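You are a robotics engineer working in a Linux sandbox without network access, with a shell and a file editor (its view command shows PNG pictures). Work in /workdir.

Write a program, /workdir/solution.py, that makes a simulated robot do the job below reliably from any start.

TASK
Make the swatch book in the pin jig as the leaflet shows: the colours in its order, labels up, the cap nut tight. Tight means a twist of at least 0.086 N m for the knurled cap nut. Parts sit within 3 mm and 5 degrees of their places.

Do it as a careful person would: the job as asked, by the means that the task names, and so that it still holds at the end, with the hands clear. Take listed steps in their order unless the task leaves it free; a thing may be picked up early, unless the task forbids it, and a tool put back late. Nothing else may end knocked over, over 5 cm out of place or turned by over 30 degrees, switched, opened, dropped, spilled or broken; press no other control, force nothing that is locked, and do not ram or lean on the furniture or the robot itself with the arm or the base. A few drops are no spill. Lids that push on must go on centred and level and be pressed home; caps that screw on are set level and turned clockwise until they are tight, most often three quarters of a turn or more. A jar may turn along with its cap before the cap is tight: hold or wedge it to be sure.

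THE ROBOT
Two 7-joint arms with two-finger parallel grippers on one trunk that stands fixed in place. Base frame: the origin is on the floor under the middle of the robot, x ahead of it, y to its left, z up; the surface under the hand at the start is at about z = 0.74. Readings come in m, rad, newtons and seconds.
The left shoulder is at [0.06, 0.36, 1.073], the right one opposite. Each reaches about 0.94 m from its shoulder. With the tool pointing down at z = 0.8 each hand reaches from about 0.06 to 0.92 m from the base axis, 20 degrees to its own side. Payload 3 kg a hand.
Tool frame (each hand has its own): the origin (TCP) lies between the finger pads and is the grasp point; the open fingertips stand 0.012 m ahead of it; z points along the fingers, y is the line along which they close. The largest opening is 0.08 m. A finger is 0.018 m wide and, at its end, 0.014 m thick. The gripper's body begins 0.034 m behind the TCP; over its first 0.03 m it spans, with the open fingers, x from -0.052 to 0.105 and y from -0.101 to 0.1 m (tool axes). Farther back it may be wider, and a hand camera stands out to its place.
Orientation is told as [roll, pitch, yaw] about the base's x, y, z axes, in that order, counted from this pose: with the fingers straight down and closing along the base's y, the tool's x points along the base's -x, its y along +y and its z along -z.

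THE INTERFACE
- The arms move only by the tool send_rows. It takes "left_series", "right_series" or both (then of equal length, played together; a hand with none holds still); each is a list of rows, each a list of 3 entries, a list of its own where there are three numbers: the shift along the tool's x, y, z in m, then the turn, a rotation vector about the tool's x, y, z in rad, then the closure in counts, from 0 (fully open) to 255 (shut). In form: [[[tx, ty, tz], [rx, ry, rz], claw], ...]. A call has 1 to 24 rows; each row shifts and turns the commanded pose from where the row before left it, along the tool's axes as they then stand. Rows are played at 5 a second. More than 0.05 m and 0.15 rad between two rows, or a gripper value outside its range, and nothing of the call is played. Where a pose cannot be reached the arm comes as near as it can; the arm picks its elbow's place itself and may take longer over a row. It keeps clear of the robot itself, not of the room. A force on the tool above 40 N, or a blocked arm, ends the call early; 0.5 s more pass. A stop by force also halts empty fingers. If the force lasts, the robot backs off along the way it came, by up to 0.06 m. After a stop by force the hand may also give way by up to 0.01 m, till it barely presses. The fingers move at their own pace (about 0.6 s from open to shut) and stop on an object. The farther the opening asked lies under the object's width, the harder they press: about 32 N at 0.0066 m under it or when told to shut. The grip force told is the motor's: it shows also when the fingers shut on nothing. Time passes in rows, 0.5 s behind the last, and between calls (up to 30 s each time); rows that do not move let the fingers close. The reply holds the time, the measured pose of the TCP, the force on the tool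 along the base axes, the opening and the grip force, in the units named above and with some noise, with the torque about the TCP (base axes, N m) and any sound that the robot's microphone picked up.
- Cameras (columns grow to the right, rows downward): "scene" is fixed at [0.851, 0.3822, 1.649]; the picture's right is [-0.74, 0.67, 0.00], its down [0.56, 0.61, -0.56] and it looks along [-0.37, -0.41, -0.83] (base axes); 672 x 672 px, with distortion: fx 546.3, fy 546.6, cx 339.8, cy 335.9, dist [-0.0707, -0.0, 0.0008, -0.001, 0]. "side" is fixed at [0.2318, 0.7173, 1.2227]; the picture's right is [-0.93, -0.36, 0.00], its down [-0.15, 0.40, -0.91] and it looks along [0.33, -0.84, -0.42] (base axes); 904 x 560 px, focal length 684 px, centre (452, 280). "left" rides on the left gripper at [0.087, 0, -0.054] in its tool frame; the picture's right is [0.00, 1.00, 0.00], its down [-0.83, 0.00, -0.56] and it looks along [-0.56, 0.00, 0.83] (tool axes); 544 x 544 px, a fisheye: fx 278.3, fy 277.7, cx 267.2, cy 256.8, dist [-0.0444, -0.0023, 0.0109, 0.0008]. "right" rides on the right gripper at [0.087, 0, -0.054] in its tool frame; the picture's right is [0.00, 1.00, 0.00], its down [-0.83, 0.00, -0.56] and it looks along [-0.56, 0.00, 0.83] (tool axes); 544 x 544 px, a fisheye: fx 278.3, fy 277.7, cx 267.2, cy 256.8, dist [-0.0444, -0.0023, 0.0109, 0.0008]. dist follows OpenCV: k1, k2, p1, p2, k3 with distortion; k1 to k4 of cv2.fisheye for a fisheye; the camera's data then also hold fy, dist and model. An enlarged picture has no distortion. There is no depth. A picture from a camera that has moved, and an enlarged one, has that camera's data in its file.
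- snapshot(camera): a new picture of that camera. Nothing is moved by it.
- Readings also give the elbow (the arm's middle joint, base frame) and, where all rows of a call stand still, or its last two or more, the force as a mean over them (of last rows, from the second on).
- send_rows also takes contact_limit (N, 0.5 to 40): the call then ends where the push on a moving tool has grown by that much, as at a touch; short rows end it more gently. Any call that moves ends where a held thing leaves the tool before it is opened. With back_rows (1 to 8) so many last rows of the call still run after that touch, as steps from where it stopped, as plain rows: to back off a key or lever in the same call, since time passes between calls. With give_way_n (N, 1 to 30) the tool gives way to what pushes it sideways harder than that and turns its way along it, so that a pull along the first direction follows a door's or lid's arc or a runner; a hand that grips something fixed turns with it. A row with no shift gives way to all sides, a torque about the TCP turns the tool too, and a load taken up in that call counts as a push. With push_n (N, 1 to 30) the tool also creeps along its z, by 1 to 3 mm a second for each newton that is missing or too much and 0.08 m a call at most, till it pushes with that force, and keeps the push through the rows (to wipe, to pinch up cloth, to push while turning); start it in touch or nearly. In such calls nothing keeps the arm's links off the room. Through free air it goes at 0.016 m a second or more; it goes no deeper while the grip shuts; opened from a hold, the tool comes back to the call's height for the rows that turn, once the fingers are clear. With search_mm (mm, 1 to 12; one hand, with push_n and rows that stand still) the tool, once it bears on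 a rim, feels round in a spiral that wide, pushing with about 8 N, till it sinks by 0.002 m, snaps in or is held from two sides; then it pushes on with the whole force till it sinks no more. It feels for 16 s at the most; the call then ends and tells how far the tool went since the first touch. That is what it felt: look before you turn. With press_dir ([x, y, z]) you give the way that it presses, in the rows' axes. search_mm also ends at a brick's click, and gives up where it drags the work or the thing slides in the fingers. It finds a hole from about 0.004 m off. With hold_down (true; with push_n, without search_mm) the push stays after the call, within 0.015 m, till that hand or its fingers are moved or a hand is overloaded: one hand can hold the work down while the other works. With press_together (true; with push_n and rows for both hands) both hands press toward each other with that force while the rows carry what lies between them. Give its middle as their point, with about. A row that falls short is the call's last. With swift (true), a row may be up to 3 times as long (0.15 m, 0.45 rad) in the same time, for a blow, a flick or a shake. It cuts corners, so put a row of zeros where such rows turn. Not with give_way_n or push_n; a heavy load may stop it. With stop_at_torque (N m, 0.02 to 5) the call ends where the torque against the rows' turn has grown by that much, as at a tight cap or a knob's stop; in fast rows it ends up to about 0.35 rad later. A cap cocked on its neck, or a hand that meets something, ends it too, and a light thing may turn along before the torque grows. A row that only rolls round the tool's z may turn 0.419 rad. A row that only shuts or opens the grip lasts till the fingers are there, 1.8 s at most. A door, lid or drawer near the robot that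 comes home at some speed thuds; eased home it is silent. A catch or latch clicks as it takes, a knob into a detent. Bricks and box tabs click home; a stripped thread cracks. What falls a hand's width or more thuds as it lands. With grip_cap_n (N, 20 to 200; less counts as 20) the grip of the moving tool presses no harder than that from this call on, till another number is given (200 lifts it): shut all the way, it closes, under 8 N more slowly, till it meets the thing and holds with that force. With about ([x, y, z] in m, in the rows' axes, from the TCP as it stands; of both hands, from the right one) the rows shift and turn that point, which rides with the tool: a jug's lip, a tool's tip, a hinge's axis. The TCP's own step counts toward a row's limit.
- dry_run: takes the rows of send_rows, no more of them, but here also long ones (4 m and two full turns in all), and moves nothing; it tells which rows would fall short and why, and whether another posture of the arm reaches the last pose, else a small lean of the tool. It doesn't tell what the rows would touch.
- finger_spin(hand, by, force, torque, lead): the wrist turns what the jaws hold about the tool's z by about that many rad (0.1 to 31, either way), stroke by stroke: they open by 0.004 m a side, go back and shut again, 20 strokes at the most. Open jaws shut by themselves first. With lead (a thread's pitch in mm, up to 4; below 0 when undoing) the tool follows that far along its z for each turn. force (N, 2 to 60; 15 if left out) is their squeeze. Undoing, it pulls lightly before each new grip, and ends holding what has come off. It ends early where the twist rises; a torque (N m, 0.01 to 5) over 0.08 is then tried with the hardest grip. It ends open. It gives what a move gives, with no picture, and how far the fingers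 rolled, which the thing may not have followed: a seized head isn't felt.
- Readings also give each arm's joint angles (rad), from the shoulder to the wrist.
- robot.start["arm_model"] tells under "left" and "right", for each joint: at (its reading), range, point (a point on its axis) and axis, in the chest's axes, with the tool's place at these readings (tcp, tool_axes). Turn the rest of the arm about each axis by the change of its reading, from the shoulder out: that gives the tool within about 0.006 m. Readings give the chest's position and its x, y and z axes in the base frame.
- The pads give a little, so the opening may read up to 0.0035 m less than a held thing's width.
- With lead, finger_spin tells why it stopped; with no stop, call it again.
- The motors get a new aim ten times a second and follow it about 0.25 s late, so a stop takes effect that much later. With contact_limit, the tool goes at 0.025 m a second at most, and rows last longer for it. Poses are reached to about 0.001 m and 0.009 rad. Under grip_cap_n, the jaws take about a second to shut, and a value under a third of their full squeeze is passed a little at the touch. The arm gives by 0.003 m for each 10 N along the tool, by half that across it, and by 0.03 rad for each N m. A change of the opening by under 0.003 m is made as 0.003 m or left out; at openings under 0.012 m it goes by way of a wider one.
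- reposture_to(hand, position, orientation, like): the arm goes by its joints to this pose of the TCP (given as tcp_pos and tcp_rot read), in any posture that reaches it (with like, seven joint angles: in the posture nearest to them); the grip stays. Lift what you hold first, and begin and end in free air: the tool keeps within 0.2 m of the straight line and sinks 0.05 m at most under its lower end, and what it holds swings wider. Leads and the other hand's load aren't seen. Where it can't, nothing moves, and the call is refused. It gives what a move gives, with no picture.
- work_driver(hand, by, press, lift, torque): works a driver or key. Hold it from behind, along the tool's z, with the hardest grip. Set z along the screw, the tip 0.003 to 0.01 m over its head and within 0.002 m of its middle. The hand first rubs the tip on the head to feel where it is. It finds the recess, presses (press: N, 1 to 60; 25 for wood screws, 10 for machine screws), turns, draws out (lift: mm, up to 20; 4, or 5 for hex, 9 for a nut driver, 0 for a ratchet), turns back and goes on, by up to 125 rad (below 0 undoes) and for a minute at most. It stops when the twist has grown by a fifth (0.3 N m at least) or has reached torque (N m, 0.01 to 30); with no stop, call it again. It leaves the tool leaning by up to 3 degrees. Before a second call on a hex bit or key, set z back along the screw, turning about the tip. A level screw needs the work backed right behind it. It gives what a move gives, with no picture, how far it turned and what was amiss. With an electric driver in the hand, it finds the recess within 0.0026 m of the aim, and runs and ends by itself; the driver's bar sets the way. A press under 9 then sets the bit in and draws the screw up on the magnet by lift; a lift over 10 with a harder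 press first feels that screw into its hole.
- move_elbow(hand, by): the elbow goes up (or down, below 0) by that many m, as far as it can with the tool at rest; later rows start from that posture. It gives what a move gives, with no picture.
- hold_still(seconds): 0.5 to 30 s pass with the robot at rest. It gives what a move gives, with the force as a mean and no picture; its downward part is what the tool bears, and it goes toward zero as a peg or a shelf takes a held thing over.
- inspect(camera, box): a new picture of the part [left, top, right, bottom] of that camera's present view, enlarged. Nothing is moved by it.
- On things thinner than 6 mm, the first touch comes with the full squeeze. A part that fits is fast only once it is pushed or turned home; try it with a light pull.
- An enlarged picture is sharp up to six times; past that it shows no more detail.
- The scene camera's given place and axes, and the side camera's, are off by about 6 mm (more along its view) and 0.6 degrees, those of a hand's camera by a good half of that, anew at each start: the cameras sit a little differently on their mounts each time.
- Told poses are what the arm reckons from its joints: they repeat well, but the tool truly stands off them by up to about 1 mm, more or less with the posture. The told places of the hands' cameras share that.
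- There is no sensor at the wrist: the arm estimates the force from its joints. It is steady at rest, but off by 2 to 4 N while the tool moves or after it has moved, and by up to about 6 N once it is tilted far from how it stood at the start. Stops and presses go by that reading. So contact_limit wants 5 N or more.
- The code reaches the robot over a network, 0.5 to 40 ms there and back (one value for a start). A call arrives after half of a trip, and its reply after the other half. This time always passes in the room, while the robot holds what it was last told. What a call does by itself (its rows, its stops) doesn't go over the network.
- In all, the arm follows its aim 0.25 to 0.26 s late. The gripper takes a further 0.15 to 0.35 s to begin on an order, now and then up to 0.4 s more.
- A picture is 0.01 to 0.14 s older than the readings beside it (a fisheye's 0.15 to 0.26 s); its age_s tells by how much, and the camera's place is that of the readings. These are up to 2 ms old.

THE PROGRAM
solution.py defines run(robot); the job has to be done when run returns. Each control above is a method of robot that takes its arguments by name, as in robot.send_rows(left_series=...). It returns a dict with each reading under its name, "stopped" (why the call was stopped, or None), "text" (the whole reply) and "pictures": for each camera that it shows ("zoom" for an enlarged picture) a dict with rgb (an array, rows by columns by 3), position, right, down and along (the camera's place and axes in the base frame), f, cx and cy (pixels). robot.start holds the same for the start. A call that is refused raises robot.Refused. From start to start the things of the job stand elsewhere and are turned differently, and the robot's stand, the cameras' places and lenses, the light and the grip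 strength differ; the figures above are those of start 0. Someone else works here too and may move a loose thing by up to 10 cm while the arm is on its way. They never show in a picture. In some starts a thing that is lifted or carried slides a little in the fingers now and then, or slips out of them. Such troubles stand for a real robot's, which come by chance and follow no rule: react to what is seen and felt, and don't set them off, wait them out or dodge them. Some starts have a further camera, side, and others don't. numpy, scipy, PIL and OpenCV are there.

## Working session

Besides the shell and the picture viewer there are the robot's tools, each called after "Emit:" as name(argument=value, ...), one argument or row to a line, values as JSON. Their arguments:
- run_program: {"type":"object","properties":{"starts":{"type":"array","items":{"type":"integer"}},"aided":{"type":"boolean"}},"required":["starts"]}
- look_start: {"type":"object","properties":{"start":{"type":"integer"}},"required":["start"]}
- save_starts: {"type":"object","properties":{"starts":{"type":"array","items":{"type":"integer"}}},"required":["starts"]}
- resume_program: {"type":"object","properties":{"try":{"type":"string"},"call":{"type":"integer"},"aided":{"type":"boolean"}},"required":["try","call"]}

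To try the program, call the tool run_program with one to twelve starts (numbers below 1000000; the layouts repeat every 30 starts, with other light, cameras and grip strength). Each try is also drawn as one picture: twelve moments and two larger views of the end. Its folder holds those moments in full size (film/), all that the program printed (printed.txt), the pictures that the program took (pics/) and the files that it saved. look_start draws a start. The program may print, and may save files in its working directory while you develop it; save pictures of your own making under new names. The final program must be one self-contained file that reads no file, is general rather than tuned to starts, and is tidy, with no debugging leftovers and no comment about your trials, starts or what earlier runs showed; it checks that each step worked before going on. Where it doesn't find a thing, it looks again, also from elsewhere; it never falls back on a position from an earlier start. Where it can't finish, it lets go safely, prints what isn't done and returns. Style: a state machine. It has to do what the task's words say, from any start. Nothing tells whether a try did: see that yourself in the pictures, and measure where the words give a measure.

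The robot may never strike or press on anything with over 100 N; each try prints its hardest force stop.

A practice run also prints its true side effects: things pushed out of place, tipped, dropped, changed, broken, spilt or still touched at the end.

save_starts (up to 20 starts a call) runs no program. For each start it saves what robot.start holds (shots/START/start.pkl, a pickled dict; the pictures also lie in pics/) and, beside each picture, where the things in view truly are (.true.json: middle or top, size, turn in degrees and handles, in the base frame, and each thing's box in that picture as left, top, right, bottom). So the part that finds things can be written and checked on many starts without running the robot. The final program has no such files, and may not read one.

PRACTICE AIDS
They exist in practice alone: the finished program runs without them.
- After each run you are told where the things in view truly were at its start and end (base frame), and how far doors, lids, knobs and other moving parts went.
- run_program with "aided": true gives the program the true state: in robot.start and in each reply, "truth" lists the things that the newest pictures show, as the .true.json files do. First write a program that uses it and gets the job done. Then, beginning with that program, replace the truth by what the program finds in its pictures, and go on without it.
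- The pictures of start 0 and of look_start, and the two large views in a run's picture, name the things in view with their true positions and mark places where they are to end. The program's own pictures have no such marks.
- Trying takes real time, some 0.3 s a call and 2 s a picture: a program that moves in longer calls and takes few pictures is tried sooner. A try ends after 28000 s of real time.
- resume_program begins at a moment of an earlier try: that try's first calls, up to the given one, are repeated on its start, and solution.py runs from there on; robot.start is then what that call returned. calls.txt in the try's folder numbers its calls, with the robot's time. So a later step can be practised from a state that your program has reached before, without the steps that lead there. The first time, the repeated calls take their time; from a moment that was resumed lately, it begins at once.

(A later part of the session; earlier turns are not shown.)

```bash
cd /workdir && cat src/d_arms.py src/e_room.py
```

```text
# ---------------------------------------------------------------- arms

class Setback(Exception):
    """A step did not work out, but may be tried again."""


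class Arms:
    """Moves the hands.  A hand's pose is the identity with the fingers down, closing along y."""

    TO_TOOL = np.array([-1.0, 1.0, -1.0])
    FULL_OPENING, WRIST_HEIGHT = 0.08, 0.207

    def __init__(self, robot):
        self.robot = robot
        self.reading = robot.start
        self.model = robot.start["arm_model"]
        self.chest = np.array(robot.start["chest position"])
        self.aim = {hand: self.pose(hand) for hand in HANDS}
        self.jaws = {hand: self.FULL_OPENING for hand in HANDS}
        self.mount = {hand: inverse(self.pose(hand)) @ camera_pose(robot.start["pictures"][hand])
                      for hand in HANDS}
        self.balance = {hand: None for hand in HANDS}

    def pose(self, hand):
        return pose_at(self.reading[hand + "_tcp_pos"], *self.reading[hand + "_tcp_rot"][::-1])

    def opening(self, hand):
        return self.reading[hand + "_gripper_width"]

    def holds(self, hand, width):
        return (max(width - 0.0035, 0.0008) < self.opening(hand) < width + 0.002
                and self.reading[hand + "_grip_force"] > 3.0)

    def view(self, hand):
        picture = self.robot.snapshot(camera=hand)["pictures"][hand]
        return View(picture, self.pose(hand), self.opening(hand), self.mount[hand], self.balance[hand])

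    def shoulder(self, hand):
        return self.chest + self.model[hand]["point"][0]

    def reach_to_spare(self, hand, pose):
        """How much farther from the shoulder the wrist could go than this pose needs."""
        arm = transform(pose, (0.0, 0.0, self.WRIST_HEIGHT)) - self.shoulder(hand)
        along = arm @ pose[:3, 2]
        return 0.712 - np.hypot(along, np.sqrt(arm @ arm - along ** 2) - 0.088)

    def leaning_to_reach(self, hand, pose):
        poses = [pose @ pose_at(pitch=lean) for lean in LEANS]
        return next((pose for pose in poses if self.reach_to_spare(hand, pose) > 0.012), poses[-1])

    def wrist_turn(self, hand, pose):
        """About how far this pose turns the last joint from the middle of its range."""
        return (yaw_of(pose) - self._middle_yaw(hand, pose) + np.pi) % (2 * np.pi) - np.pi

    def _middle_yaw(self, hand, pose):
        arm = pose[:3, 3] - self.shoulder(hand)
        model = self.model[hand]
        return np.arctan2(arm[1], arm[0]) + np.sign(model["axis"][-1][2]) * np.mean(model["range"][-1])

    def _between(self, hand, start, end, stride):
        """Poses from start to end, turning the way round that the wrist allows."""
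        yaws = [self._middle_yaw(hand, pose) + self.wrist_turn(hand, pose) for pose in (start, end)]
        leans = [pose_at(yaw=-yaw) @ pose for yaw, pose in zip(yaws, (start, end))]
        lean = turn_between(*leans)
        turn = abs(yaws[1] - yaws[0]) + np.linalg.norm(lean)
        count = int(np.ceil(max(distance(start, end) / stride, turn / 0.14) - 1e-6))
        for share in np.linspace(0.0, 1.0, count + 1)[1:]:
            pose = (pose_at(yaw=yaws[0] + share * (yaws[1] - yaws[0])) @ leans[0]
                    @ nudge([0, 0, 0, *(share * lean)]))
            pose[:3, 3] = start[:3, 3] + share * (end[:3, 3] - start[:3, 3])
            yield pose

    def _row(self, hand, start, end):
        shift = transform(inverse(start), end[:3, 3])
        closure = round(255 * (1.0 - self.jaws[hand] / self.FULL_OPENING))
        return [(shift * self.TO_TOOL).tolist(), (turn_between(start, end) * self.TO_TOOL).tolist(), closure]

    def move(self, hand, *goals, stride=0.035, rest=2, **options):
        """Goes through the goals and rests there; tells whether the hand arrived."""
        poses = [self.aim[hand]]
        for goal in goals:
            poses += self._between(hand, poses[-1], goal, stride)
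        poses += [poses[-1]] * rest
        for first in range(0, len(poses) - 1, 24):
            part = poses[first:first + 25]
            rows = [self._row(hand, start, end) for start, end in zip(part, part[1:])]
            self.reading = self.robot.send_rows(**{hand + "_series": rows}, **options)
            if not self._follow(hand, part[-1]):
                return False
        return True

    def _follow(self, hand, goal):
        """Keeps track of the commanded pose, which the rows count from."""
        pose = self.pose(hand)
        turn = turn_between(goal, pose)
        arrived = (not self.reading["stopped"] and distance(goal, pose) < 0.004
                   and np.linalg.norm(turn) < 0.04)
        drift = np.r_[transform(inverse(goal), pose[:3, 3]), turn]
        self.aim[hand] = goal @ nudge(0.25 * drift) if arrived else pose
        return arrived

    def go(self, hand, *goals, **options):
        if self.move(hand, *goals, **options):
            return
        if "left the tool" in (self.reading["stopped"] or ""):
            raise Setback("it slipped out of the fingers")
        nearly = not self.reading["stopped"] and distance(self.pose(hand), goals[-1]) < 0.015
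        if not (nearly and self.move(hand, goals[-1])):
            raise Setback(f"the {hand} hand did not get to where it was sent")

    def settle(self, hand, goal, tolerance=0.00035):
        """Works the hand toward the goal, for the joints stop a little short or beyond."""
        for _ in range(6):
            pose = self.pose(hand)
            miss = goal[:3, 3] - pose[:3, 3]
            if np.linalg.norm(miss[:2]) < tolerance:
                return
            self.move(hand, shifted(self.aim[hand], 0.6 * miss), rest=1)

    def raise_elbow(self, hand):
        """Brings the elbow back over the arm if it has swung out, where it could meet the room."""
        forward = transform(self.pose(hand), (0.0, 0.0, self.WRIST_HEIGHT)) - self.shoulder(hand)
        sideways = np.cross(forward, (0.0, 0.0, 1.0)) / np.linalg.norm(forward[:2])
        if abs((self.reading[hand + "_elbow"] - self.shoulder(hand)) @ sideways) > 0.05:
            with suppress(self.robot.Refused):
                self.reading = self.robot.move_elbow(hand=hand, by=0.3)
                self.aim[hand] = self.pose(hand)

    def is_wound_up(self, hand):
        """Whether the shoulder has turned so far round that the elbow can no longer stay up."""
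        return abs(self.reading[hand + "_joint angles"][2]) > 1.4

    def unwind(self, hand):
        self.reading = self.robot.reposture_to(
            hand=hand, position=self.reading[hand + "_tcp_pos"], orientation=self.reading[hand + "_tcp_rot"],
            like=self.robot.start[hand + "_joint angles"])
        self.aim[hand] = self.pose(hand)

    def set_jaws(self, hand, opening, **options):
        self.jaws[hand] = opening
        self.move(hand, rest=3, **options)

    def spin(self, hand, by, torque, pitch):
        """Turns what is between the fingers clockwise; tells whether the twist rose to the torque."""
        self.reading = self.robot.finger_spin(hand=hand, by=by, force=15, torque=torque, lead=1000 * pitch)
        self.aim[hand], self.jaws[hand] = self.pose(hand), self.opening(hand)
        why = self.reading["stopped"] or ""
        if "nothing" in why:
            raise Setback("the fingers lost it")
        return "twist" in why


# ---------------------------------------------------------------- the room

class Boxes:
    """Boxes, each given as a pose and its two ends along each of that pose's axes."""

    def __init__(self, boxes):
        self.axes = np.hstack([pose[:3, :3] for pose, *_ in boxes])
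        origins = np.array([pose[:3, 3] @ pose[:3, :3] for pose, *_ in boxes])
        self.low, self.high = np.sort([box[1:] for box in boxes]).transpose(2, 0, 1) + origins
        self.corners = np.array([transform(pose, list(itertools.product(*ends))) for pose, *ends in boxes])

    def _beyond(self, clouds):
        """For each cloud of points, box and axis: how far the whole cloud lies beyond a face."""
        local = (clouds.reshape(-1, 3) @ self.axes).reshape(*clouds.shape[:2], -1, 3)
        return np.maximum(self.low - local.max(axis=1), local.min(axis=1) - self.high)

    def gap(self, others, pose):
        """The least gap to the other boxes, which are given in the frame of this pose."""
        there = self._beyond(transform(pose, others.corners)).max(axis=2)
        back = others._beyond(transform(inverse(pose), self.corners)).max(axis=2)
        return float(np.maximum(there, back.T).min())

    def nearest(self, points):
        return float(self._beyond(points[:, None]).max(axis=2).min())

    def height(self, points):
        """The highest top of a level box at each of these places."""
        inside = self._beyond(points[:, None])[..., :2].max(axis=2) < 0.0
        return np.where(inside, self.corners[..., 2].max(axis=1), BENCH_Z).max(axis=1)


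@lru_cache(maxsize=None)
def hand_boxes(closed, opening):
    """The hand's body, camera and wrist, and the room that its fingers close through."""
    spans = [((-0.023, 0.023), (-0.101, 0.101), (0.034, 0.1)),
             ((-0.035, 0.052), (-0.101, 0.101), (0.054, 0.1)),
             ((-0.11, 0.0), (-0.035, 0.035), (0.048, 0.1)),
             ((-0.065, 0.065), (-0.065, 0.065), (0.1, 0.3))]
    spans += [((-0.009, 0.009), (side * closed / 2, side * (opening / 2 + thickness)), heights)
              for side in (-1, 1) for thickness, heights in ((0.014, (-FINGERTIP, 0.005)), (0.028, (0.005, 0.034)))]
    return Boxes([(np.eye(4), *span) for span in spans])


def block(pose, length, width, x=0.0, y=0.0, top=0.0):
    """A box that reaches from this top down into the bench."""
    return pose, (x - length / 2, x + length / 2), (y - width / 2, y + width / 2), (-0.2, top)


def jig_boxes(jig, layers):
    """The jig's pins, and as much of the book as there is."""
    boxes = [block(jig, BOARD_LENGTH, BOARD_WIDTH, top=BED_HEIGHT + layers * BOARD_THICKNESS)]
    for side in (-1, 1):
        boxes += [block(jig, 0.008, 0.008, -PIN_X, side * PIN_Y, TALL_PIN_HEIGHT),
                  block(jig, 0.008, 0.008, PIN_X, side * PIN_Y, SHORT_PIN_HEIGHT),
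                  block(jig, 0.008, 0.008, side * END_PIN_X, 0.0, SHORT_PIN_HEIGHT)]
    if layers:
        boxes.append(block(jig, 0.006, 0.006, HOLE_X, 0.0, BED_HEIGHT + BOARD_THICKNESS + POST_HEIGHT))
    return boxes


class Room:
    """What is round a part: tall things, things that must not be touched, and ledges that fingertips may rest on."""

    UNDERSIDE = grid(np.linspace(-0.061, 0.061, 26), np.linspace(-0.025, 0.025, 11), -BOARD_THICKNESS).reshape(-1, 3)

    def __init__(self, tall, things, ledges):
        ledges = [block(pose_at((0.0, 0.0, BENCH_Z)), 4.0, 4.0), *ledges]
        self.tall, self.ground = Boxes(tall), Boxes([*things, *ledges])
        self.obstacles = Boxes([*tall, *things, *((raised(pose, -0.006), *ends) for pose, *ends in ledges)])

    def clearance(self, pose, closed, opening):
        """The least gap round a hand; only its fingers may go lower than the racks."""
        hand = hand_boxes(closed, opening)
        return min(transform(pose, hand.corners[:4])[..., 2].min() - RACK_TOP, self.obstacles.gap(hand, pose))

    def resting(self, pose):
        """How a board comes to lie that is let down from this pose."""
        level, points = at_height(levelled(pose), 0.0), transform(pose, self.UNDERSIDE)
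        heights = self.ground.height(points)
        heights[heights > points[:, 2] + 0.005] = BENCH_Z
        places = np.c_[transform(inverse(level), points)[:, :2], np.ones(len(points))]
        along, across, z = linprog((0.0, 0.0, 1.0), -places, -heights, bounds=(None, None)).x
        return level @ pose_at((0.0, 0.0, z + BOARD_THICKNESS), 0.0, -np.arctan(along), np.arctan(across))

    def stops(self, pose):
        """Whether a board in this pose has run into something."""
        points = transform(pose, self.UNDERSIDE * (0.96, 0.9, 1.0))
        step_up = np.max(self.ground.height(points) - points[:, 2])
        return step_up > 0.002 + 0.005 * tilt_of(pose) or self.tall.nearest(points) < 0.01


# ---------------------------------------------------------------- planning

@dataclass
class Plan:
    """A hand's pose in the part's frame, its opening, and how awkward that is.

    A grip tells the width that the fingers close on, a shove the way that they then go.
    """
    hand: str
    pose: np.ndarray
    opening: float
    cost: float
    width: float = 0.0
    way: np.ndarray = None
    on_top: bool = False


class Planner:
    """Finds ways to take hold of one part."""

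    def __init__(self, arms, jig, room, part, seat):
        self.arms, self.jig, self.room, self.part, self.seat = arms, jig, room, part, seat

    def can_reach(self, hand, pose):
        across = SIDE[hand] * (self.jig[1, 3] - pose[1, 3])
        return (across < 0.1 and self.arms.reach_to_spare(hand, pose) > 0.005
                and abs(self.arms.wrist_turn(hand, pose)) < 2.85)

    def holding(self, hand, held, place):
        """The hand's pose that has the part at this place; the round nut may face any way."""
        if self.part != NUT:
            return place @ inverse(held)
        poses = [place @ pose_at(yaw=yaw_of(held) + turn) @ inverse(held) for turn in (0.0, np.pi / 2)]
        return next((pose for pose in poses if self.can_reach(hand, pose)), poses[0])

    def tightness(self, hand, pose, closed, opening):
        """The cost of going out and down to this pose, infinite where the room or the reach does not do."""
        above, room = raised(pose, LOOK_HEIGHT), 0.005
        if not (self.can_reach(hand, pose) and self.can_reach(hand, above)):
            return np.inf
        for stop in (pose, above, (above + inward(above, self.jig)) / 2):
            room = min(room, self.room.clearance(stop, closed, opening))
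            if room < (-0.003 if self.part in (BACK, NUT) else 0.0015):
                return np.inf
        return 500.0 * (0.005 - room) + 100.0 * max(0.0, 0.014 - self.arms.reach_to_spare(hand, pose))

    def fits_jig(self, hand, held):
        """Whether the part can be put in as it is held, with the fingers clear of the pins."""
        pose = self.holding(hand, held, self.seat)
        along = transform(inverse(self.jig) @ pose, (0.0, 0.0, -FINGERTIP / 2))[0]
        between_pins = abs(along) < 0.026 and tilt_of(pose) < 0.4 and abs(pose[2, 1]) < 0.08
        return self.can_reach(hand, pose) and (between_pins or self.part in (BACK, NUT))

    def grip(self, pose, may_regrip):
        """The least awkward grip on the part where it lies, or None."""
        side, best = np.clip((pose[1, 3] - self.jig[1, 3] - 0.03) / 0.1, -1.0, 1.0), None
        plans = [Plan(hand, grip, opening_for(width), cost + 0.3 * (1.0 - side * SIDE[hand]), width)
                 for hand in HANDS for grip, width, cost in grips_on(self.part, round(pose[2, 1], 1))]
        for plan in sorted(plans, key=lambda plan: plan.cost):
            bound = best.cost if best else np.inf
            if plan.cost >= bound:
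                break
            plan.cost += self.tightness(plan.hand, pose @ plan.pose, plan.width, plan.opening)
            if plan.cost < bound and not self.fits_jig(plan.hand, inverse(plan.pose)):
                plan.cost += 1.0 if may_regrip else np.inf
            if plan.cost < bound:
                best = plan
        return best

    def shove(self, pose, may_regrip):
        """The shortest shove that brings a board to where it is easy to grip, or None."""
        best = None
        for step in sorted(circle(0.008, count=8) @ levelled(pose)[:3, :3].T,
                           key=lambda step: step[1] * (pose[1, 3] - self.jig[1, 3]) - 0.08 * step[0]):
            place, costs = self.room.resting(pose), [6.0, 6.0]
            for count in range(1, 17):
                place = shifted(place, step)
                off_bench = step[0] < -0.004 and place[0, 3] < self.jig[0, 3] + BENCH_FRONT + BOARD_LENGTH / 2
                if off_bench or self.room.stops(place) or best and 0.25 * count > best.cost:
                    break
                place = self.room.resting(place)
                grip = self.grip(place, may_regrip)
                costs.append(min(grip.cost, 5.0) if grip else 6.0)
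                for plan in self.stances(pose, place) if max(costs[-2:]) < 6.0 else ():
                    plan.cost += 0.25 * count + 0.4 * np.mean(costs[-3:])
                    best = min(best or plan, plan, key=lambda plan: plan.cost)
            if best and best.cost < 3.5:
                break
        return best

    def stances(self, start, end):
        """The ways to shove a board from one pose to another: with the fingertips on it, or behind an edge."""
        way = (end - start)[:3, 3] * (1, 1, 0)
        back = -np.round(way @ levelled(start)[:3, :3] / np.linalg.norm(way))
        # On the bench a board clings as much as to the fingertips, and follows them only in part.
        clinging = 3.0 * (transform(start, BOARD.points)[:, 2].min() < BENCH_Z + 0.006)
        spots = []
        for aside in (0.0, -0.008, 0.008, -0.015, 0.015):
            spots.append((transform(start, (0.0, aside, 0.003)), True, clinging + 20.0 * abs(aside)))
            if np.abs(back).sum() == 1:
                edge = back * (BOARD_LENGTH / 2, BOARD_WIDTH / 2, 0.0) + aside * back[[1, 0, 2]] - (0.0, 0.0, 0.003)
                spots.append((transform(start, edge) + levelled(start)[:3, :3] @ (back * (0.026, 0.013, 0.0)),
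                              False, 100.0 * abs(aside)))
        for (spot, on_top, cost), hand, turn, lean in itertools.product(spots, HANDS, (-np.pi / 2, np.pi / 2),
                                                                        (0.0, -0.2, 0.3, 0.5)):
            opening = 0.05 if on_top and max(tilt_of(start), tilt_of(end)) < 0.03 else 0.016
            pose = pose_at(spot, yaw_of(start) + turn, lean) @ pose_at((0.0, 0.0, FINGERTIP + 0.01 * abs(lean)))
            cost += 8.0 * abs(lean) + 0.1 * abs(self.arms.wrist_turn(hand, pose))
            shift = (end - start)[:3, 3] if on_top else way
            cost += max(self.tightness(hand, shifted(pose, share * shift), opening, opening) for share in (0, 0.5, 1))
            if cost < np.inf:
                yield Plan(hand, inverse(start) @ pose, opening, cost, way=way, on_top=on_top)


def inward(pose, jig):
    """The nearest pose over the free middle of the bench."""
    reach = pose[:2, 3] - jig[:2, 3]
    return shifted(pose, (*(np.clip(reach, (-0.3, -0.25), (0.05, 0.25)) - reach), 0.0))


def opening_for(width):
    return max(width + 0.014, 0.02)


@lru_cache(maxsize=None)
def grips_on(part, side_slope):
    """Hand poses, the widths that they close on, and their costs.

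    The nut is taken by its rim, the back cover by its post, and a board across its long edges or,
    if it stands on one of them, by its faces.
    """
    if part == NUT:
        return [(pose_at((0.0, 0.0, 0.005 + 0.008 * abs(lean)), turn, lean) @ pose_at((0.0, 0.0, 0.0085)),
                 2 * NUT_RADIUS, 0.1 * abs(turn) + 3.0 * abs(lean))
                for turn in np.radians(np.arange(-180, 180, 15)) for lean in NUT_LEANS]
    if part == BACK:
        return [(pose_at((HOLE_X, 0.0, 0.03), turn, lean) @ pose_at((-0.002, 0.0, 0.0)),
                 2 * POST_RADIUS, 0.5 * abs(turn) + 3.0 * abs(lean))
                for turn in np.radians(np.arange(-90, 91, 15)) for lean in LEANS]
    up, xs = np.sign(side_slope), np.clip(np.arange(-6, 7) * GRIP_X / 2, -0.053, 0.053)
    if abs(side_slope) > 0.65:
        return [(pose_at((x, up * (BOARD_WIDTH / 2 - 0.003), -BOARD_THICKNESS / 2), roll=up * (roll - np.pi / 2))
                 @ pose_at((0.0, 0.0, z), pitch=lean), BOARD_THICKNESS, 15.0 * abs(x) + 100.0 * z + 3.0 * (roll - lean))
                for x in xs for z in (0.0, 0.007) for lean in LEANS for roll in (0.0, 0.25, 0.5)]
    return [(pose_at(roll=-up * roll) @ pose_at((x, 0.0, z - roll * BOARD_WIDTH / 2), pitch=lean), BOARD_WIDTH,
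             15.0 * abs(GRIP_X - x) + 100.0 * (z - 0.005) + 3.0 * abs(lean) + 2.0 * roll)
            for x in xs for z in (0.005, 0.007) for lean in (*LEANS, 0.1, 0.2)
            for roll in (0.0, 0.1, 0.2, 0.3) if roll <= abs(side_slope)]
```

```bash
cd /workdir && cat src/f_job.py
```

```text
# ---------------------------------------------------------------- the job

class Job:
    """The state machine: each state is a method that returns the next state."""

    def __init__(self, robot):
        self.robot = robot
        self.arms = Arms(robot)
        self.todo = [BACK, *SWATCHES, TITLE, NUT]
        self.layers = 0
        self.jigs = {}          # the jig's pose as each hand reckons it
        self.tall = {}          # boxes round the things that stand near the work
        self.sighted = {}       # the latest fit of each loose part
        self.rack_places = {}
        self.felt = []          # boxes where the fingertips met something unseen
        self.hand = "right"
        self.parked = set()
        self.plan = None
        self.held = None        # the part's pose in the hand
        self.nut_edges = None
        self.origin = None      # where the part may be put down for a new grip
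        self.setbacks = 0
        self.looks = 0

    def run(self):
        state = self.locate_jig
        while state is not None:
            try:
                state = state()
            except (Setback, self.robot.Refused) as trouble:
                print(f"{self.part}: {trouble}")
                self.setbacks += 1
                state = self.recover if self.setbacks <= MOST_SETBACKS else self.finish

    # ------------------------------------------------------------ what is known

    @property
    def part(self):
        return self.todo[0] if self.todo else NUT

    @property
    def jig(self):
        return self.jigs[self.hand]

    @property
    def seat(self):
        """Where the part is to end; the nut's frame lies in its lower face."""
        if self.part == NUT:
            return self.jig @ pose_at((HOLE_X, 0.0, BED_HEIGHT + self.layers * BOARD_THICKNESS))
        return raised(self.jig, BED_HEIGHT + (self.layers + 1) * BOARD_THICKNESS)

    @property
    def thread_left(self):
        """How far the post stands out of the book."""
        return POST_HEIGHT - (self.layers - 1) * BOARD_THICKNESS

    @property
    def has_part(self):
        return self.arms.holds(self.hand, self.plan.width)

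    @property
    def planner(self):
        boards = [block(levelled(fit.pose), BOARD_LENGTH, BOARD_WIDTH)
                  for name, fit in self.sighted.items() if name != self.part]
        rails = [block(place, RAIL_WIDTH, RAIL_PER_BOARD, side * RAIL_X, top=-BOARD_THICKNESS)
                 for place in self.rack_places.values() for side in (-1, 1)]
        plate, cover_rest = block(self.jig, PLATE_LENGTH, PLATE_WIDTH), block(self.jig, *COVER_REST)
        room = Room(self.tall.values(), [*boards, *jig_boxes(self.jig, self.layers)],
                    [plate, cover_rest, *rails, *self.felt])
        return Planner(self.arms, self.jig, room, self.part, self.seat)

    def is_seated(self, fit, height=0.005):
        ends = np.array([(-HOLE_X, 0.0, 0.0), (HOLE_X, 0.0, 0.0)])
        miss = np.abs(transform(inverse(self.seat) @ fit.pose, ends) - ends).max(axis=0)
        return fit.support > 0.55 and miss[:2].max() < 0.0028 and miss[2] < height

    # ------------------------------------------------------------ moving

    def route(self, hand, goal):
        """Waypoints up, over the free middle of the bench, where the hand turns, and down."""
        start, over_pins = self.arms.aim[hand], self.jig[2, 3] + TALL_PIN_HEIGHT + FINGERTIP
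        if np.linalg.norm(turn_between(start, goal)) < 0.2 and np.linalg.norm((goal - start)[:2, 3]) < 0.03:
            if min(start[2, 3], goal[2, 3]) > over_pins:
                return [goal]
        depth = 0.035 if self.held is None else 0.007 - self.held[2, 3] + abs(self.held[2, 1]) * BOARD_WIDTH / 2
        ends = [at_height(pose, max(pose[2, 3], over_pins + depth)) for pose in (start, goal)]
        return [ends[0], *(inward(end, self.jig) for end in ends), ends[1], goal]

    def park(self, hand):
        if hand not in self.parked:
            x, y, z = self.jigs[hand][:3, 3]
            goal = pose_at((min(x - 0.08, 0.45), y + SIDE[hand] * 0.31, z + 0.26))
            self.arms.raise_elbow(hand)
            self.arms.go(hand, *self.route(hand, goal), stride=0.045, rest=0)
            self.parked.add(hand)

    def travel(self, hand, goal, **options):
        """Takes this hand to the goal, once the other is out of the way."""
        self.park("right" if hand == "left" else "left")
        self.parked.discard(hand)
        self.hand = hand
        if self.held is None:
            self.arms.raise_elbow(hand)
        self.arms.go(hand, *self.route(hand, goal), **options)

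    def rise(self, height):
        self.arms.go(self.hand, raised(self.arms.aim[self.hand], height), stride=0.008, rest=0)

    def let_go(self):
        self.arms.set_jaws(self.hand, self.plan.opening if self.plan else opening_for(BOARD_WIDTH))
        self.held = None
        self.rise(0.02)

    # ------------------------------------------------------------ looking

    def sight(self, view, parts, centre, extent):
        """Notes where the parts lie that show round the centre; tells whether the next one does."""
        if self.part == NUT:
            found = {NUT: Fit(pose, 1.0, BRASS) for pose in self.nut_poses(view, centre, extent)[:1]}
        else:
            found = find_boards(view, parts, centre, extent)
            if self.setbacks and (self.part not in found or found[self.part].support < 0.8):
                fallen = find_boards(view, [self.part], centre, extent, fallen=True)
                found.update({name: fit for name, fit in fallen.items() if fit.support > 0.8})
        for name, fit in found.items():
            if name == self.part or name not in self.sighted or fit.support > 0.8:
                self.sighted[name] = fit
            if name != BACK and fit.support > 0.8 and abs(fit.pose[2, 3] - RACK_TOP) < 0.006:
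                self.rack_places.setdefault(name, at_height(levelled(fit.pose), RACK_TOP))
        return self.part in found

    def nut_poses(self, view, centre, extent):
        """Where the nut may lie: on the bench or, once it has been carried, on the book or the jig."""
        room, poses = self.planner.room, []
        for z in (BENCH_Z,) if self.origin is None else (self.seat[2, 3], self.jig[2, 3], BENCH_Z):
            for place in find_nuts(view, centre, extent, z + NUT_HEIGHT / 2):
                hidden = room.obstacles.nearest(np.linspace(place + (0.0, 0.0, 0.007), view.pose[:3, 3], 80)) < 0.001
                if not hidden and room.ground.height(place[None])[0] > z - 0.001:
                    poses.append(pose_at((*place[:2], z)))
        return poses

    def survey(self, place):
        """Looks down on the bench from high over a place beside the jig."""
        hand = "left" if place[1] > 0 else "right"
        self.travel(hand, self.arms.leaning_to_reach(hand, pose_at(self.jigs[hand][:3, 3] + (*place, 0.22))))
        view = self.arms.view(hand)
        self.sight(view, self.todo[:-1], view.hand_pose[:2, 3], 0.28)
        return view

    def look_at_jig(self, hand):
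        self.travel(hand, self.arms.leaning_to_reach(hand, self.jigs[hand] @ pose_at((GRIP_X, 0.0, 0.095))))
        view = self.arms.view(hand)
        fit = fit_outline(view, PLATE, self.jig, PLATE_BLUE, (0.003, 0.003, 0.001, 0.001, 0.001, 0.02), (8, 4, 3))
        if fit.support > 0.6:
            self.jigs[hand] = at_height(levelled(fit.pose), self.jig[2, 3])
        return view

    def see_held(self):
        """Finds anew how the board lies in the hand; tells how far it has shifted."""
        if not self.has_part:
            raise Setback("it slipped out of the fingers")
        view = self.arms.view(self.hand)
        fit = fit_held_board(view, self.held, self.sighted[self.part].colour)
        if fit is None:
            raise Setback("it does not show between the fingers")
        before, self.held = self.held, inverse(view.hand_pose) @ fit.pose
        return np.linalg.norm(transform(self.held, BOARD.points) - transform(before, BOARD.points), axis=1).max()

    def nut_height(self):
        """How far over the title cover the nut sits on the post; None if it is not on it."""
        view = self.look_at_jig(self.hand)
        camera, home = view.pose[:3, 3], transform(self.seat, (0.0, 0.0, NUT_HEIGHT / 2))
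        for place in find_nuts(view, home, 0.04, home[2]):
            at_post = camera + (place - camera) * (home - camera)[0] / (place - camera)[0] - home
            self.robot._note(f"at_post {at_post * 1000}")#DEV
            if abs(at_post[1]) < 0.003 and -0.004 < at_post[2] < self.thread_left + 0.004:
                return at_post[2]
        return None

    # ------------------------------------------------------------ states: getting to know the bench

    def locate_jig(self):
        for hand, shift in itertools.product(HANDS, ((0, 0, 0), (0.08, 0, 0.03), (-0.12, 0, 0), (0.04, 0, -0.03))):
            self.arms.go(hand, shifted(self.arms.aim[hand], shift))
            fit = find_jig(self.arms.view(hand))
            if fit is not None:
                self.jigs = dict.fromkeys(HANDS, at_height(levelled(fit.pose), BENCH_Z + PLATE_THICKNESS))
                return self.calibrate_cameras
        raise Setback("the jig was not found")

    def calibrate_cameras(self):
        for hand in HANDS:
            side, views = SIDE[hand], []
            for yaw in (0.9 * side, -1.3 * side, 0.0):
                self.travel(hand, self.jigs[hand] @ pose_at((0.0, 0.0, 0.1 + 0.01 * self.setbacks), yaw, -0.1))
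                views.append(self.arms.view(hand))
            result = calibrate(views, self.jig)
            if result is None:
                raise Setback(f"the {hand} camera's views of the jig do not agree")
            self.arms.mount[hand], self.jigs[hand] = result
            self.arms.balance[hand] = np.mean([view.balance for view in views], axis=0)
            self.look_at_jig(hand)
            standing, end = bench_limits(self.survey((-0.05, 0.25 * side)), self.jig, side, self.sighted.values())
            outward = pose_at((*self.jig[:2, 3], BENCH_Z), np.pi / 2 * side)
            self.tall[hand, "things"] = outward, (min(standing - 0.005, 1.0), 2.0), (-1.0, 1.0), (0.0, 1.0)
            self.tall[hand, "beyond"] = outward, (end, 2.0), (-1.0, 1.0), (0.22, 1.0)
        return self.read_leaflet

    def read_leaflet(self):
        for x, y in ((0.05, -0.03), (0.02, 0.05), (0.08, -0.1)):
            self.travel("right", pose_at(self.jig[:3, 3] + (x, y, 0.34), pitch=-0.35))
            view = self.arms.view("right")
            leaflet = find_leaflet(view, self.jig)
            order = read_order(view, leaflet) if leaflet else None
            if order:
                self.tall["leaflet"] = block(leaflet.pose, LEAFLET_HEIGHT + 0.06, LEAFLET_WIDTH + 0.01, top=0.002)
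                self.todo = [BACK, *order, TITLE, NUT]
                return self.next_part
        raise Setback("the leaflet could not be read")

    # ------------------------------------------------------------ states: fetching a part

    def next_part(self):
        self.setbacks = self.looks = 0
        self.origin, self.felt = None, []
        if self.arms.is_wound_up(self.hand):
            self.travel(self.hand, self.jig @ pose_at((-0.1, 0.0, 0.2)))
            self.arms.unwind(self.hand)
        return self.approach if self.part in self.sighted else self.search

    def search(self):
        last = self.sighted.pop(self.part, None)
        near = LOOKOUTS[0] if last is None else last.pose[:2, 3] - self.jig[:2, 3]
        for place in sorted(LOOKOUTS, key=lambda place: np.linalg.norm(place - near)):
            self.survey(place)
            if self.part in self.sighted:
                return self.approach
        raise Setback("it was not found")

    def make_plan(self):
        """Plans a grip on the part, or else a shove to where it can be gripped."""
        planner, fit = self.planner, self.sighted[self.part]
        is_board = self.part not in (BACK, NUT)
        resting = planner.room.resting(fit.pose) if is_board else levelled(fit.pose)
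        if distance(resting, fit.pose) < 0.004 and tilt_of(inverse(resting) @ fit.pose) < 0.04:
            fit.pose = resting
        self.plan = planner.grip(fit.pose, self.origin is not None)
        if self.plan is None and is_board and tilt_of(fit.pose) < 0.7:
            self.plan = planner.shove(fit.pose, self.origin is not None)
        self.robot._note(f"plan {_P(inverse(self.jig) @ fit.pose)} " + (f"{self.plan.hand} {_P(self.plan.pose)} {self.plan.cost:.1f} {self.plan.way}" if self.plan else "NONE"))#DEV

    def approach(self):
        """Looks at the part from close above, until it lies where the hand expects it."""
        self.looks += 1
        if self.looks > MOST_LOOKS:
            raise Setback("it could not be brought within a grip")
        if self.part != NUT and self.is_seated(self.sighted[self.part], height=POST_HEIGHT):
            if transform(inverse(self.seat) @ self.sighted[self.part].pose, (HOLE_X, 0.0, 0.0))[2] < self.thread_left:
                return self.check_board
        self.make_plan()
        before = self.sighted[self.part].pose
        if self.plan is None:
            hand = "left" if before[1, 3] > self.jig[1, 3] else "right"
            self.travel(hand, inward(pose_at((*before[:2, 3], self.jig[2, 3] + 0.1)), self.jig))
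        else:
            self.arms.jaws[self.plan.hand] = self.plan.opening
            self.travel(self.plan.hand, raised(before @ self.plan.pose, LOOK_HEIGHT))
        if not self.sight(self.arms.view(self.hand), [self.part], before[:2, 3], 0.18):
            return self.search
        if distance(before, self.sighted[self.part].pose) > 0.012:
            return self.approach
        self.make_plan()
        if self.plan is None:
            raise Setback("there is no room to grip it")
        if self.plan.hand != self.hand:
            return self.approach
        return self.pick if self.plan.way is None else self.shove

    def reach_down(self):
        """Lowers the hand to its planned pose, the last of the way by feel; tells whether it got there."""
        hand, arms = self.hand, self.arms
        goal = self.sighted[self.part].pose @ self.plan.pose
        arms.jaws[hand] = self.plan.opening
        arms.raise_elbow(hand)
        near = raised(goal, 0.05 if self.setbacks else 0.022)
        arms.go(hand, *self.route(hand, raised(goal, LOOK_HEIGHT)), near, stride=0.02, rest=1)
        arms.move(hand, goal, stride=0.003, rest=1, contact_limit=7)
        return distance(arms.pose(hand), goal) < (0.004 if self.part == NUT else 0.008)

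    def missed(self):
        """Notes that something is in the fingers' way here."""
        under_fingers = raised(levelled(self.arms.pose(self.hand)), -0.002)
        self.felt += [block(under_fingers, 0.004, 0.004, y=side * (self.plan.opening / 2 + 0.007)) for side in (-1, 1)]
        return Setback("the fingers did not get at it")

    def shove(self):
        hand, arms, plan, fit = self.hand, self.arms, self.plan, self.sighted[self.part]
        if not self.reach_down():
            raise self.missed()
        feel = {"contact_limit": 10}
        if plan.on_top:
            feel = {"push_n": 7, "press_dir": (-arms.aim[hand][2, :3] * arms.TO_TOOL).tolist()}
            arms.move(hand, rest=6, **feel)
        arms.move(hand, shifted(arms.aim[hand], plan.way), stride=0.005, **feel)
        self.rise(0.03)
        fit.pose = self.planner.room.resting(shifted(fit.pose, plan.way))
        return self.approach

    def pick(self):
        hand, arms, pose = self.hand, self.arms, self.sighted[self.part].pose
        if self.reach_down():
            arms.set_jaws(hand, max(self.plan.width - 0.006, 0.0), grip_cap_n=30 if self.part in (BACK, NUT) else 20)
        if not self.has_part:
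            raise self.missed()
        self.held = inverse(arms.pose(hand)) @ pose
        if self.plan.width == BOARD_THICKNESS:
            self.held = pose_at((self.held[0, 3], 0.0, -np.hypot(*self.held[1:3, 3])),
                                roll=np.copysign(np.pi / 2, self.held[2, 1]))
        if self.part == NUT:
            self.held[1, 3] = 0.0
            self.nut_edges = held_nut_edges(arms.view(hand), self.held)
            self.origin = self.seat @ pose_at((-0.03, 0.0, 0.0))
        elif self.origin is None:
            self.origin = pose
        self.rise(0.02)
        return self.carry

    def carry(self):
        if not self.planner.fits_jig(self.hand, self.held):
            return self.put_down
        return self.place_nut if self.part == NUT else self.align

    # ------------------------------------------------------------ states: laying a board in

    def with_part_at(self, place):
        return self.planner.holding(self.hand, self.held, place)

    def align(self):
        self.travel(self.hand, self.with_part_at(raised(self.jig, TALL_PIN_HEIGHT + 0.0145)), stride=0.03)
        self.see_held()
        return self.lower if self.planner.fits_jig(self.hand, self.held) else self.put_down

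    def lower(self):
        hand, arms = self.hand, self.arms
        over = self.with_part_at(raised(self.jig, TALL_PIN_HEIGHT + BOARD_THICKNESS + 0.003))
        arms.go(hand, over, stride=0.005, rest=1)
        arms.settle(hand, over)
        arms.move(hand, raised(arms.aim[hand], -0.009), stride=0.002, contact_limit=8)
        if self.see_held() > 0.004 or arms.pose(hand)[2, 3] > over[2, 3] - 0.006:
            raise Setback("it caught on the post or a pin")
        arms.move(hand, self.with_part_at(raised(self.seat, 0.0015)), stride=0.003, rest=1, contact_limit=8)
        self.let_go()
        return self.check_board

    def check_board(self):
        for presses_left in (2, 1, 0):
            view = self.look_at_jig(self.hand)
            fits = [fit_outline(view, BOARD, self.seat @ pose_at((0.0, 0.0, 0.06 * slope), pitch=-slope),
                                self.sighted[self.part].colour, (0.003, 0.003, 0.003, 0.03, 0.03, 0.03))
                    for slope in (0.0, 0.1, 0.2)]
            fit = self.sighted[self.part] = max(fits, key=lambda fit: round(fit.support, 1))
            self.robot._note(f"check {_P(inverse(self.seat) @ fit.pose)} {fit.support:.2f}")#DEV
            if self.is_seated(fit):
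                break
            if not presses_left or not self.is_seated(fit, height=POST_HEIGHT):
                raise Setback("it does not lie flat in the jig")
            self.press_down(fit.pose)
        self.sighted.pop(self.todo.pop(0))
        self.layers += 1
        return self.next_part

    def press_down(self, pose):
        """Frees a board that has jammed on the post, with a fingertip at each side of it."""
        hand, arms = self.hand, self.arms
        fingertips = self.arms.leaning_to_reach(hand, self.seat @ pose_at((HOLE_X, 0.0, FINGERTIP)))
        arms.jaws[hand] = 0.016
        self.travel(hand, at_height(fingertips, transform(pose, (HOLE_X, 0.0, FINGERTIP + 0.008))[2]))
        arms.move(hand, fingertips, stride=0.002, contact_limit=10)
        self.rise(0.02)

    # ------------------------------------------------------------ states: the cap nut

    def place_nut(self):
        """Sets the nut on the post's tip and lets go, so that it settles level on the thread."""
        hand, arms = self.hand, self.arms
        on_post = self.with_part_at(raised(self.seat, self.thread_left))
        self.travel(hand, raised(on_post, 0.012))
        if not self.has_part:
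            raise Setback("it slipped out of the fingers")
        if np.abs(held_nut_edges(arms.view(hand), self.held) - self.nut_edges).max() > 0.0007 + 0.0002 * self.looks:
            return self.put_down
        arms.go(hand, raised(on_post, 0.003), stride=0.004, rest=1)
        arms.settle(hand, raised(on_post, 0.003))
        arms.move(hand, raised(arms.aim[hand], -0.0075), stride=0.001, contact_limit=7)
        self.let_go()
        return self.screw_down

    def screw_down(self):
        hand, arms = self.hand, self.arms
        height = self.nut_height()
        if height is None:
            raise Setback("it is not on the post")
        self.travel(hand, raised(self.seat, 0.04))
        arms.go(hand, raised(self.seat, np.clip(height - 0.002, 0.0, self.thread_left) + NUT_GRIP_HEIGHT),
                stride=0.005, grip_cap_n=200)
        if not any(arms.spin(hand, 15.0, SNUG_TORQUE, THREAD_PITCH) for _ in range(4)):
            raise Setback("it does not come down on the title cover")
        return self.tighten

    def tighten(self):
        """Twists the nut until the wrist feels the torque; a weak grip slips, and has to do with less."""
        hand, arms = self.hand, self.arms
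        round_nut = raised(self.seat, NUT_GRIP_HEIGHT) @ pose_at(yaw=1.2)
        for torque in TIGHT_TORQUES:
            arms.go(hand, round_nut, stride=0.005)
            arms.settle(hand, round_nut)
            if arms.spin(hand, 2.5, torque, 0.0):
                return self.check_nut
        raise Setback("it does not get tight")

    def check_nut(self):
        self.rise(0.02)
        height = self.nut_height()
        if height is None or height > 0.0048:
            raise Setback("it is not screwed home")
        self.todo.pop(0)
        return self.finish

    def finish(self):
        """Leaves with the hands empty and clear, whether the book is done or not."""
        steps = [self.put_down if self.has_part else self.let_go] if self.held is not None else []
        for step in [*steps, *(partial(self.park, hand) for hand in self.jigs)]:
            with suppress(Setback, self.robot.Refused):
                step()
        print("Not done: " + ", ".join(self.todo) if self.todo else "The swatch book is done.")

    # ------------------------------------------------------------ states: setbacks

    def recover(self):
        self.looks = 0
        if "leaflet" not in self.tall:
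            return self.locate_jig
        if self.held is not None:
            if self.has_part:
                return self.carry if self.setbacks % 2 else self.put_down
            self.sighted[self.part].pose = self.arms.pose(self.hand) @ self.held
        self.let_go()
        return self.screw_down if self.part == NUT and self.nut_height() is not None else self.search

    def put_down(self):
        """Lays the part on a free place, to take it anew; one that hangs aslant is left to tip over flat."""
        hand, planner, roll = self.hand, self.planner, 0.8 * np.arcsin(np.clip(self.held[2, 1], -1.0, 1.0))
        hinge = pose_at((0.0, -np.sign(roll) * BOARD_WIDTH / 2, 0.0))
        aslant = hinge @ pose_at(roll=roll) @ inverse(hinge)
        places = [self.origin]
        if self.part not in (BACK, NUT):
            places += [place for name, place in self.rack_places.items() if name not in self.todo]
        place = min(places, key=lambda place: distance(place, self.arms.pose(hand)) + planner.tightness(
            hand, raised(self.with_part_at(place @ aslant), 0.005), self.plan.width, self.plan.opening))
        self.travel(hand, raised(self.with_part_at(place @ aslant), 0.02))
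        self.arms.move(hand, self.with_part_at(place @ aslant), stride=0.002, rest=1, contact_limit=7)
        self.let_go()
        self.sighted[self.part].pose = place
        return self.approach


def run(robot):
    Job(robot).run()
```

```bash
cd /workdir && cat build.py; ls dev; cat dev/p_drop.py dev/lint.py dev/ev.py dev/ed.py; cat dev/t10.py; nproc
```

```text
"""build.py [final] | [run_folder call [state]] [+patch.py]"""
import sys,glob,pickle,base64
a=[x for x in sys.argv[1:] if not x.startswith('+')]; patch=[x[1:] for x in sys.argv[1:] if x.startswith('+')]
s=''.join(open(f).read() for f in sorted(glob.glob('src/*.py')))
if a==['final']: s=''.join(l for l in s.splitlines(True) if '#DEV' not in l)
else:
    t=open('dev/tail.py').read()
    if a:
        f=open(glob.glob(f'runs/{a[0]}*')[0]+'/states.pkl','rb')
        while True:
            n,name,st=pickle.load(f)
            if n==int(a[1]): break
        t=t.replace('_RESUME=None','_RESUME='+repr(base64.b64encode(pickle.dumps((a[2] if len(a)>2 else name,st)))))
    s+=t+''.join(open(p).read() for p in patch)
open('solution.py','w').write(s); compile(s,'s','exec')
base0.py
base1.py
c.py
col.py
dr.py
e1.py
e2.py
e3.py
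e4.py
e5.py
e6.py
ed.py
elb.py
elb2.py
ev.py
jigs.json
lg.py
lint.py
p1.py
p_drop.py
p_el.py
p_probe.py
p_t.py
p_x.py
smoke.py
t1.py
t10.py
t11.py
t12.py
t2.py
t3.py
t4.py
t5.py
t6.py
t7.py
t8.py
t9.py
tail.py
tr.py
tri.py
tri2.py
truth.py
vw.py

def _patch(job,R):
    import zlib
    rng=np.random.default_rng(zlib.crc32(R.start['pictures']['left']['rgb'].tobytes())); done=set(); carry=job.carry
    def c():
        if job.part in done: return carry()
        done.add(job.part); a=job.arms; h=job.hand
        goal=raised(job.with_part_at(raised(job.seat,job.thread_left)),.012) if job.part==NUT else job.with_part_at(raised(job.jig,TALL_PIN_HEIGHT+.0145))
        P=[a.aim[h]]
        for g in job.route(h,goal): P+=a._between(h,P[-1],g,.03)
        k=int(rng.integers(max(2,len(P)-9),len(P)+1)); P=(P+[P[-1]])[:k+1]
        rows=[a._row(h,x,y) for x,y in zip(P,P[1:])]
        for r in rows[-3:]: r[2]=round(255*(1-(job.plan.width+.004)/.08))
        if len(rows)>24: R.send_rows(**{h+'_series':rows[:-24]})
        a.reading=R.send_rows(**{h+'_series':rows[-24:]}); a.aim[h]=a.pose(h); a.jaws[h]=job.plan.width+.004
        R.hold_still(seconds=1)
        R._note('DROP '+job.part+' at '+_P(inverse(job.jig)@a.pose(h)))
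        raise Setback('dropped')
    job.carry=c
"""undefined names/attributes and unused definitions in src"""
import ast,glob,builtins,re,collections
s=''.join(l for f in sorted(glob.glob('/workdir/src/*.py')) for l in open(f) if '#DEV' not in l); T=ast.parse(s)
C={}
for c in T.body:
    if isinstance(c,ast.ClassDef):
        C[c.name]={n.name for n in c.body if isinstance(n,ast.FunctionDef)}|{n.attr for n in ast.walk(c) if isinstance(n,ast.Attribute) and isinstance(n.ctx,ast.Store)}|{x.id for n in c.body if isinstance(n,(ast.Assign,ast.AnnAssign)) for x in ast.walk(n) if isinstance(x,ast.Name)}
K=dict(planner='Planner',arms='Arms',room='Room',plan='Plan',view='View',fit='Fit')
for c in T.body:
    for n in ast.walk(c):
        if isinstance(n,ast.Attribute):
            b=getattr(n.value,'id',None) or getattr(n.value,'attr',None); k=c.name if b=='self' else K.get(b)
            if k and n.attr not in C[k]: print('no attr',b,n.attr,n.lineno)
G={x.id for n in T.body if isinstance(n,ast.Assign) for t in n.targets for x in ast.walk(t) if isinstance(x,ast.Name)}|{n.name for n in T.body if hasattr(n,'name')}|{a.asname or a.name for n in T.body if isinstance(n,(ast.Import,ast.ImportFrom)) for a in n.names}
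for f in [n for c in T.body for n in (c.body if isinstance(c,ast.ClassDef) else [c]) if isinstance(n,ast.FunctionDef)]:
    L={n.id for n in ast.walk(f) if isinstance(n,ast.Name) and isinstance(n.ctx,ast.Store)}|{n.arg for n in ast.walk(f) if isinstance(n,ast.arg)}|{n.name for n in ast.walk(f) if isinstance(n,(ast.FunctionDef,ast.ExceptHandler))}
    U={n.id for n in ast.walk(f) if isinstance(n,ast.Name) and isinstance(n.ctx,ast.Load)}
    for u in U-L-G-set(dir(builtins)): print('undefined',f.name,u)
    for u in L-U-{f.name,'_','self',None}: print('unused local',f.name,u)
N=collections.Counter(re.findall(r'\w+',s))
print('unused',[g for g in G|set().union(*C.values()) if N[g]<2],'long',[i+1 for i,l in enumerate(s.split('\n')) if len(l)>120])
"""events in runs: moved things, slides, setbacks"""
import sys,re,glob,numpy as np
sys.path[:0]=['dev']
from truth import named
for d in sorted(glob.glob('runs/'+sys.argv[1]+'*'),key=lambda d:int(d.split('start')[1])):
    s=int(d.split('start')[1]); N=named(s%30); out=[]; seen=set(); part=None; last=0
    for l in open(d+'/trace.txt'):
        if l[0].isdigit(): last=int(l.split()[0])
        m=re.match(r"  # == (\w+) \['(\w+)",l)
        if m: st,part=m.groups()
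        m=re.match(r"  # find_boards (\w+)[a-z ]* (\[.*?\]) rpy(\[.*?\]) s=(\S+)",l)
        if m:
            p=np.array(eval(m[2])); r=eval(m[3])
            if m[1] not in seen:
                seen.add(m[1]); e=p[:2]-1000*np.array(N[m[1]]['centre'][:2])
                if np.hypot(*e)>6: out.append(f"{last}:MOVED {m[1]} {e.round()}")
            if max(abs(r[0]),abs(r[1]))>2.5 or float(m[4])<.7: out.append(f"{last}:odd {m[1]} z{p[2]} {r} s{m[4]}")
        m=re.match(r"  # fit_held_board (\[.*?\]) rpy(\[.*?\]) s=(\S+)",l)
        if m and part!='back' and st=='align':
            p=eval(m[1]); r=eval(m[2])
            if min(abs(p[0]-x) for x in(-19,0,19))>3 or abs(r[1])>9 or max(abs(r[0]),abs(r[2]))>3 or float(m[3])<.7: out.append(f"{last}:held {part} {p} {r} s{m[3]}")
        if 'SETBACK' in l: out.append(f"{last}:SB {part}/{st}:"+l[11:50].strip())
        if 'left the tool' in l: out.append(f"{last}:SLIP "+re.search(r'p=(\[.*?\])',l)[1])
        if 'sound' in l or 'heard' in l: out.append(f"{last}:"+l[l.index('!!'):][:80].strip())
    print(s,' | '.join(out).replace(', ',','))
def sub(f,old,new,end=None):
    import glob
    f=glob.glob('src/'+f+'*')[0]; s=open(f).read()
    assert s.count(old)==1,(old,s.count(old))
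    if end is not None:
        i=s.index(old); j=s.index(end,i); s=s[:i]+new+s[j:]
    else: s=s.replace(old,new)
    open(f,'w').write(s)
from t5 import *
from t5 import _P
for a in sys.argv[1:]:
    run,i=a.split(':'); j=fromrun(run.replace('_','_start'),int(i)); t=time.time(); j.make_plan(); print(f'{time.time()-t:.1f}s')
2
```

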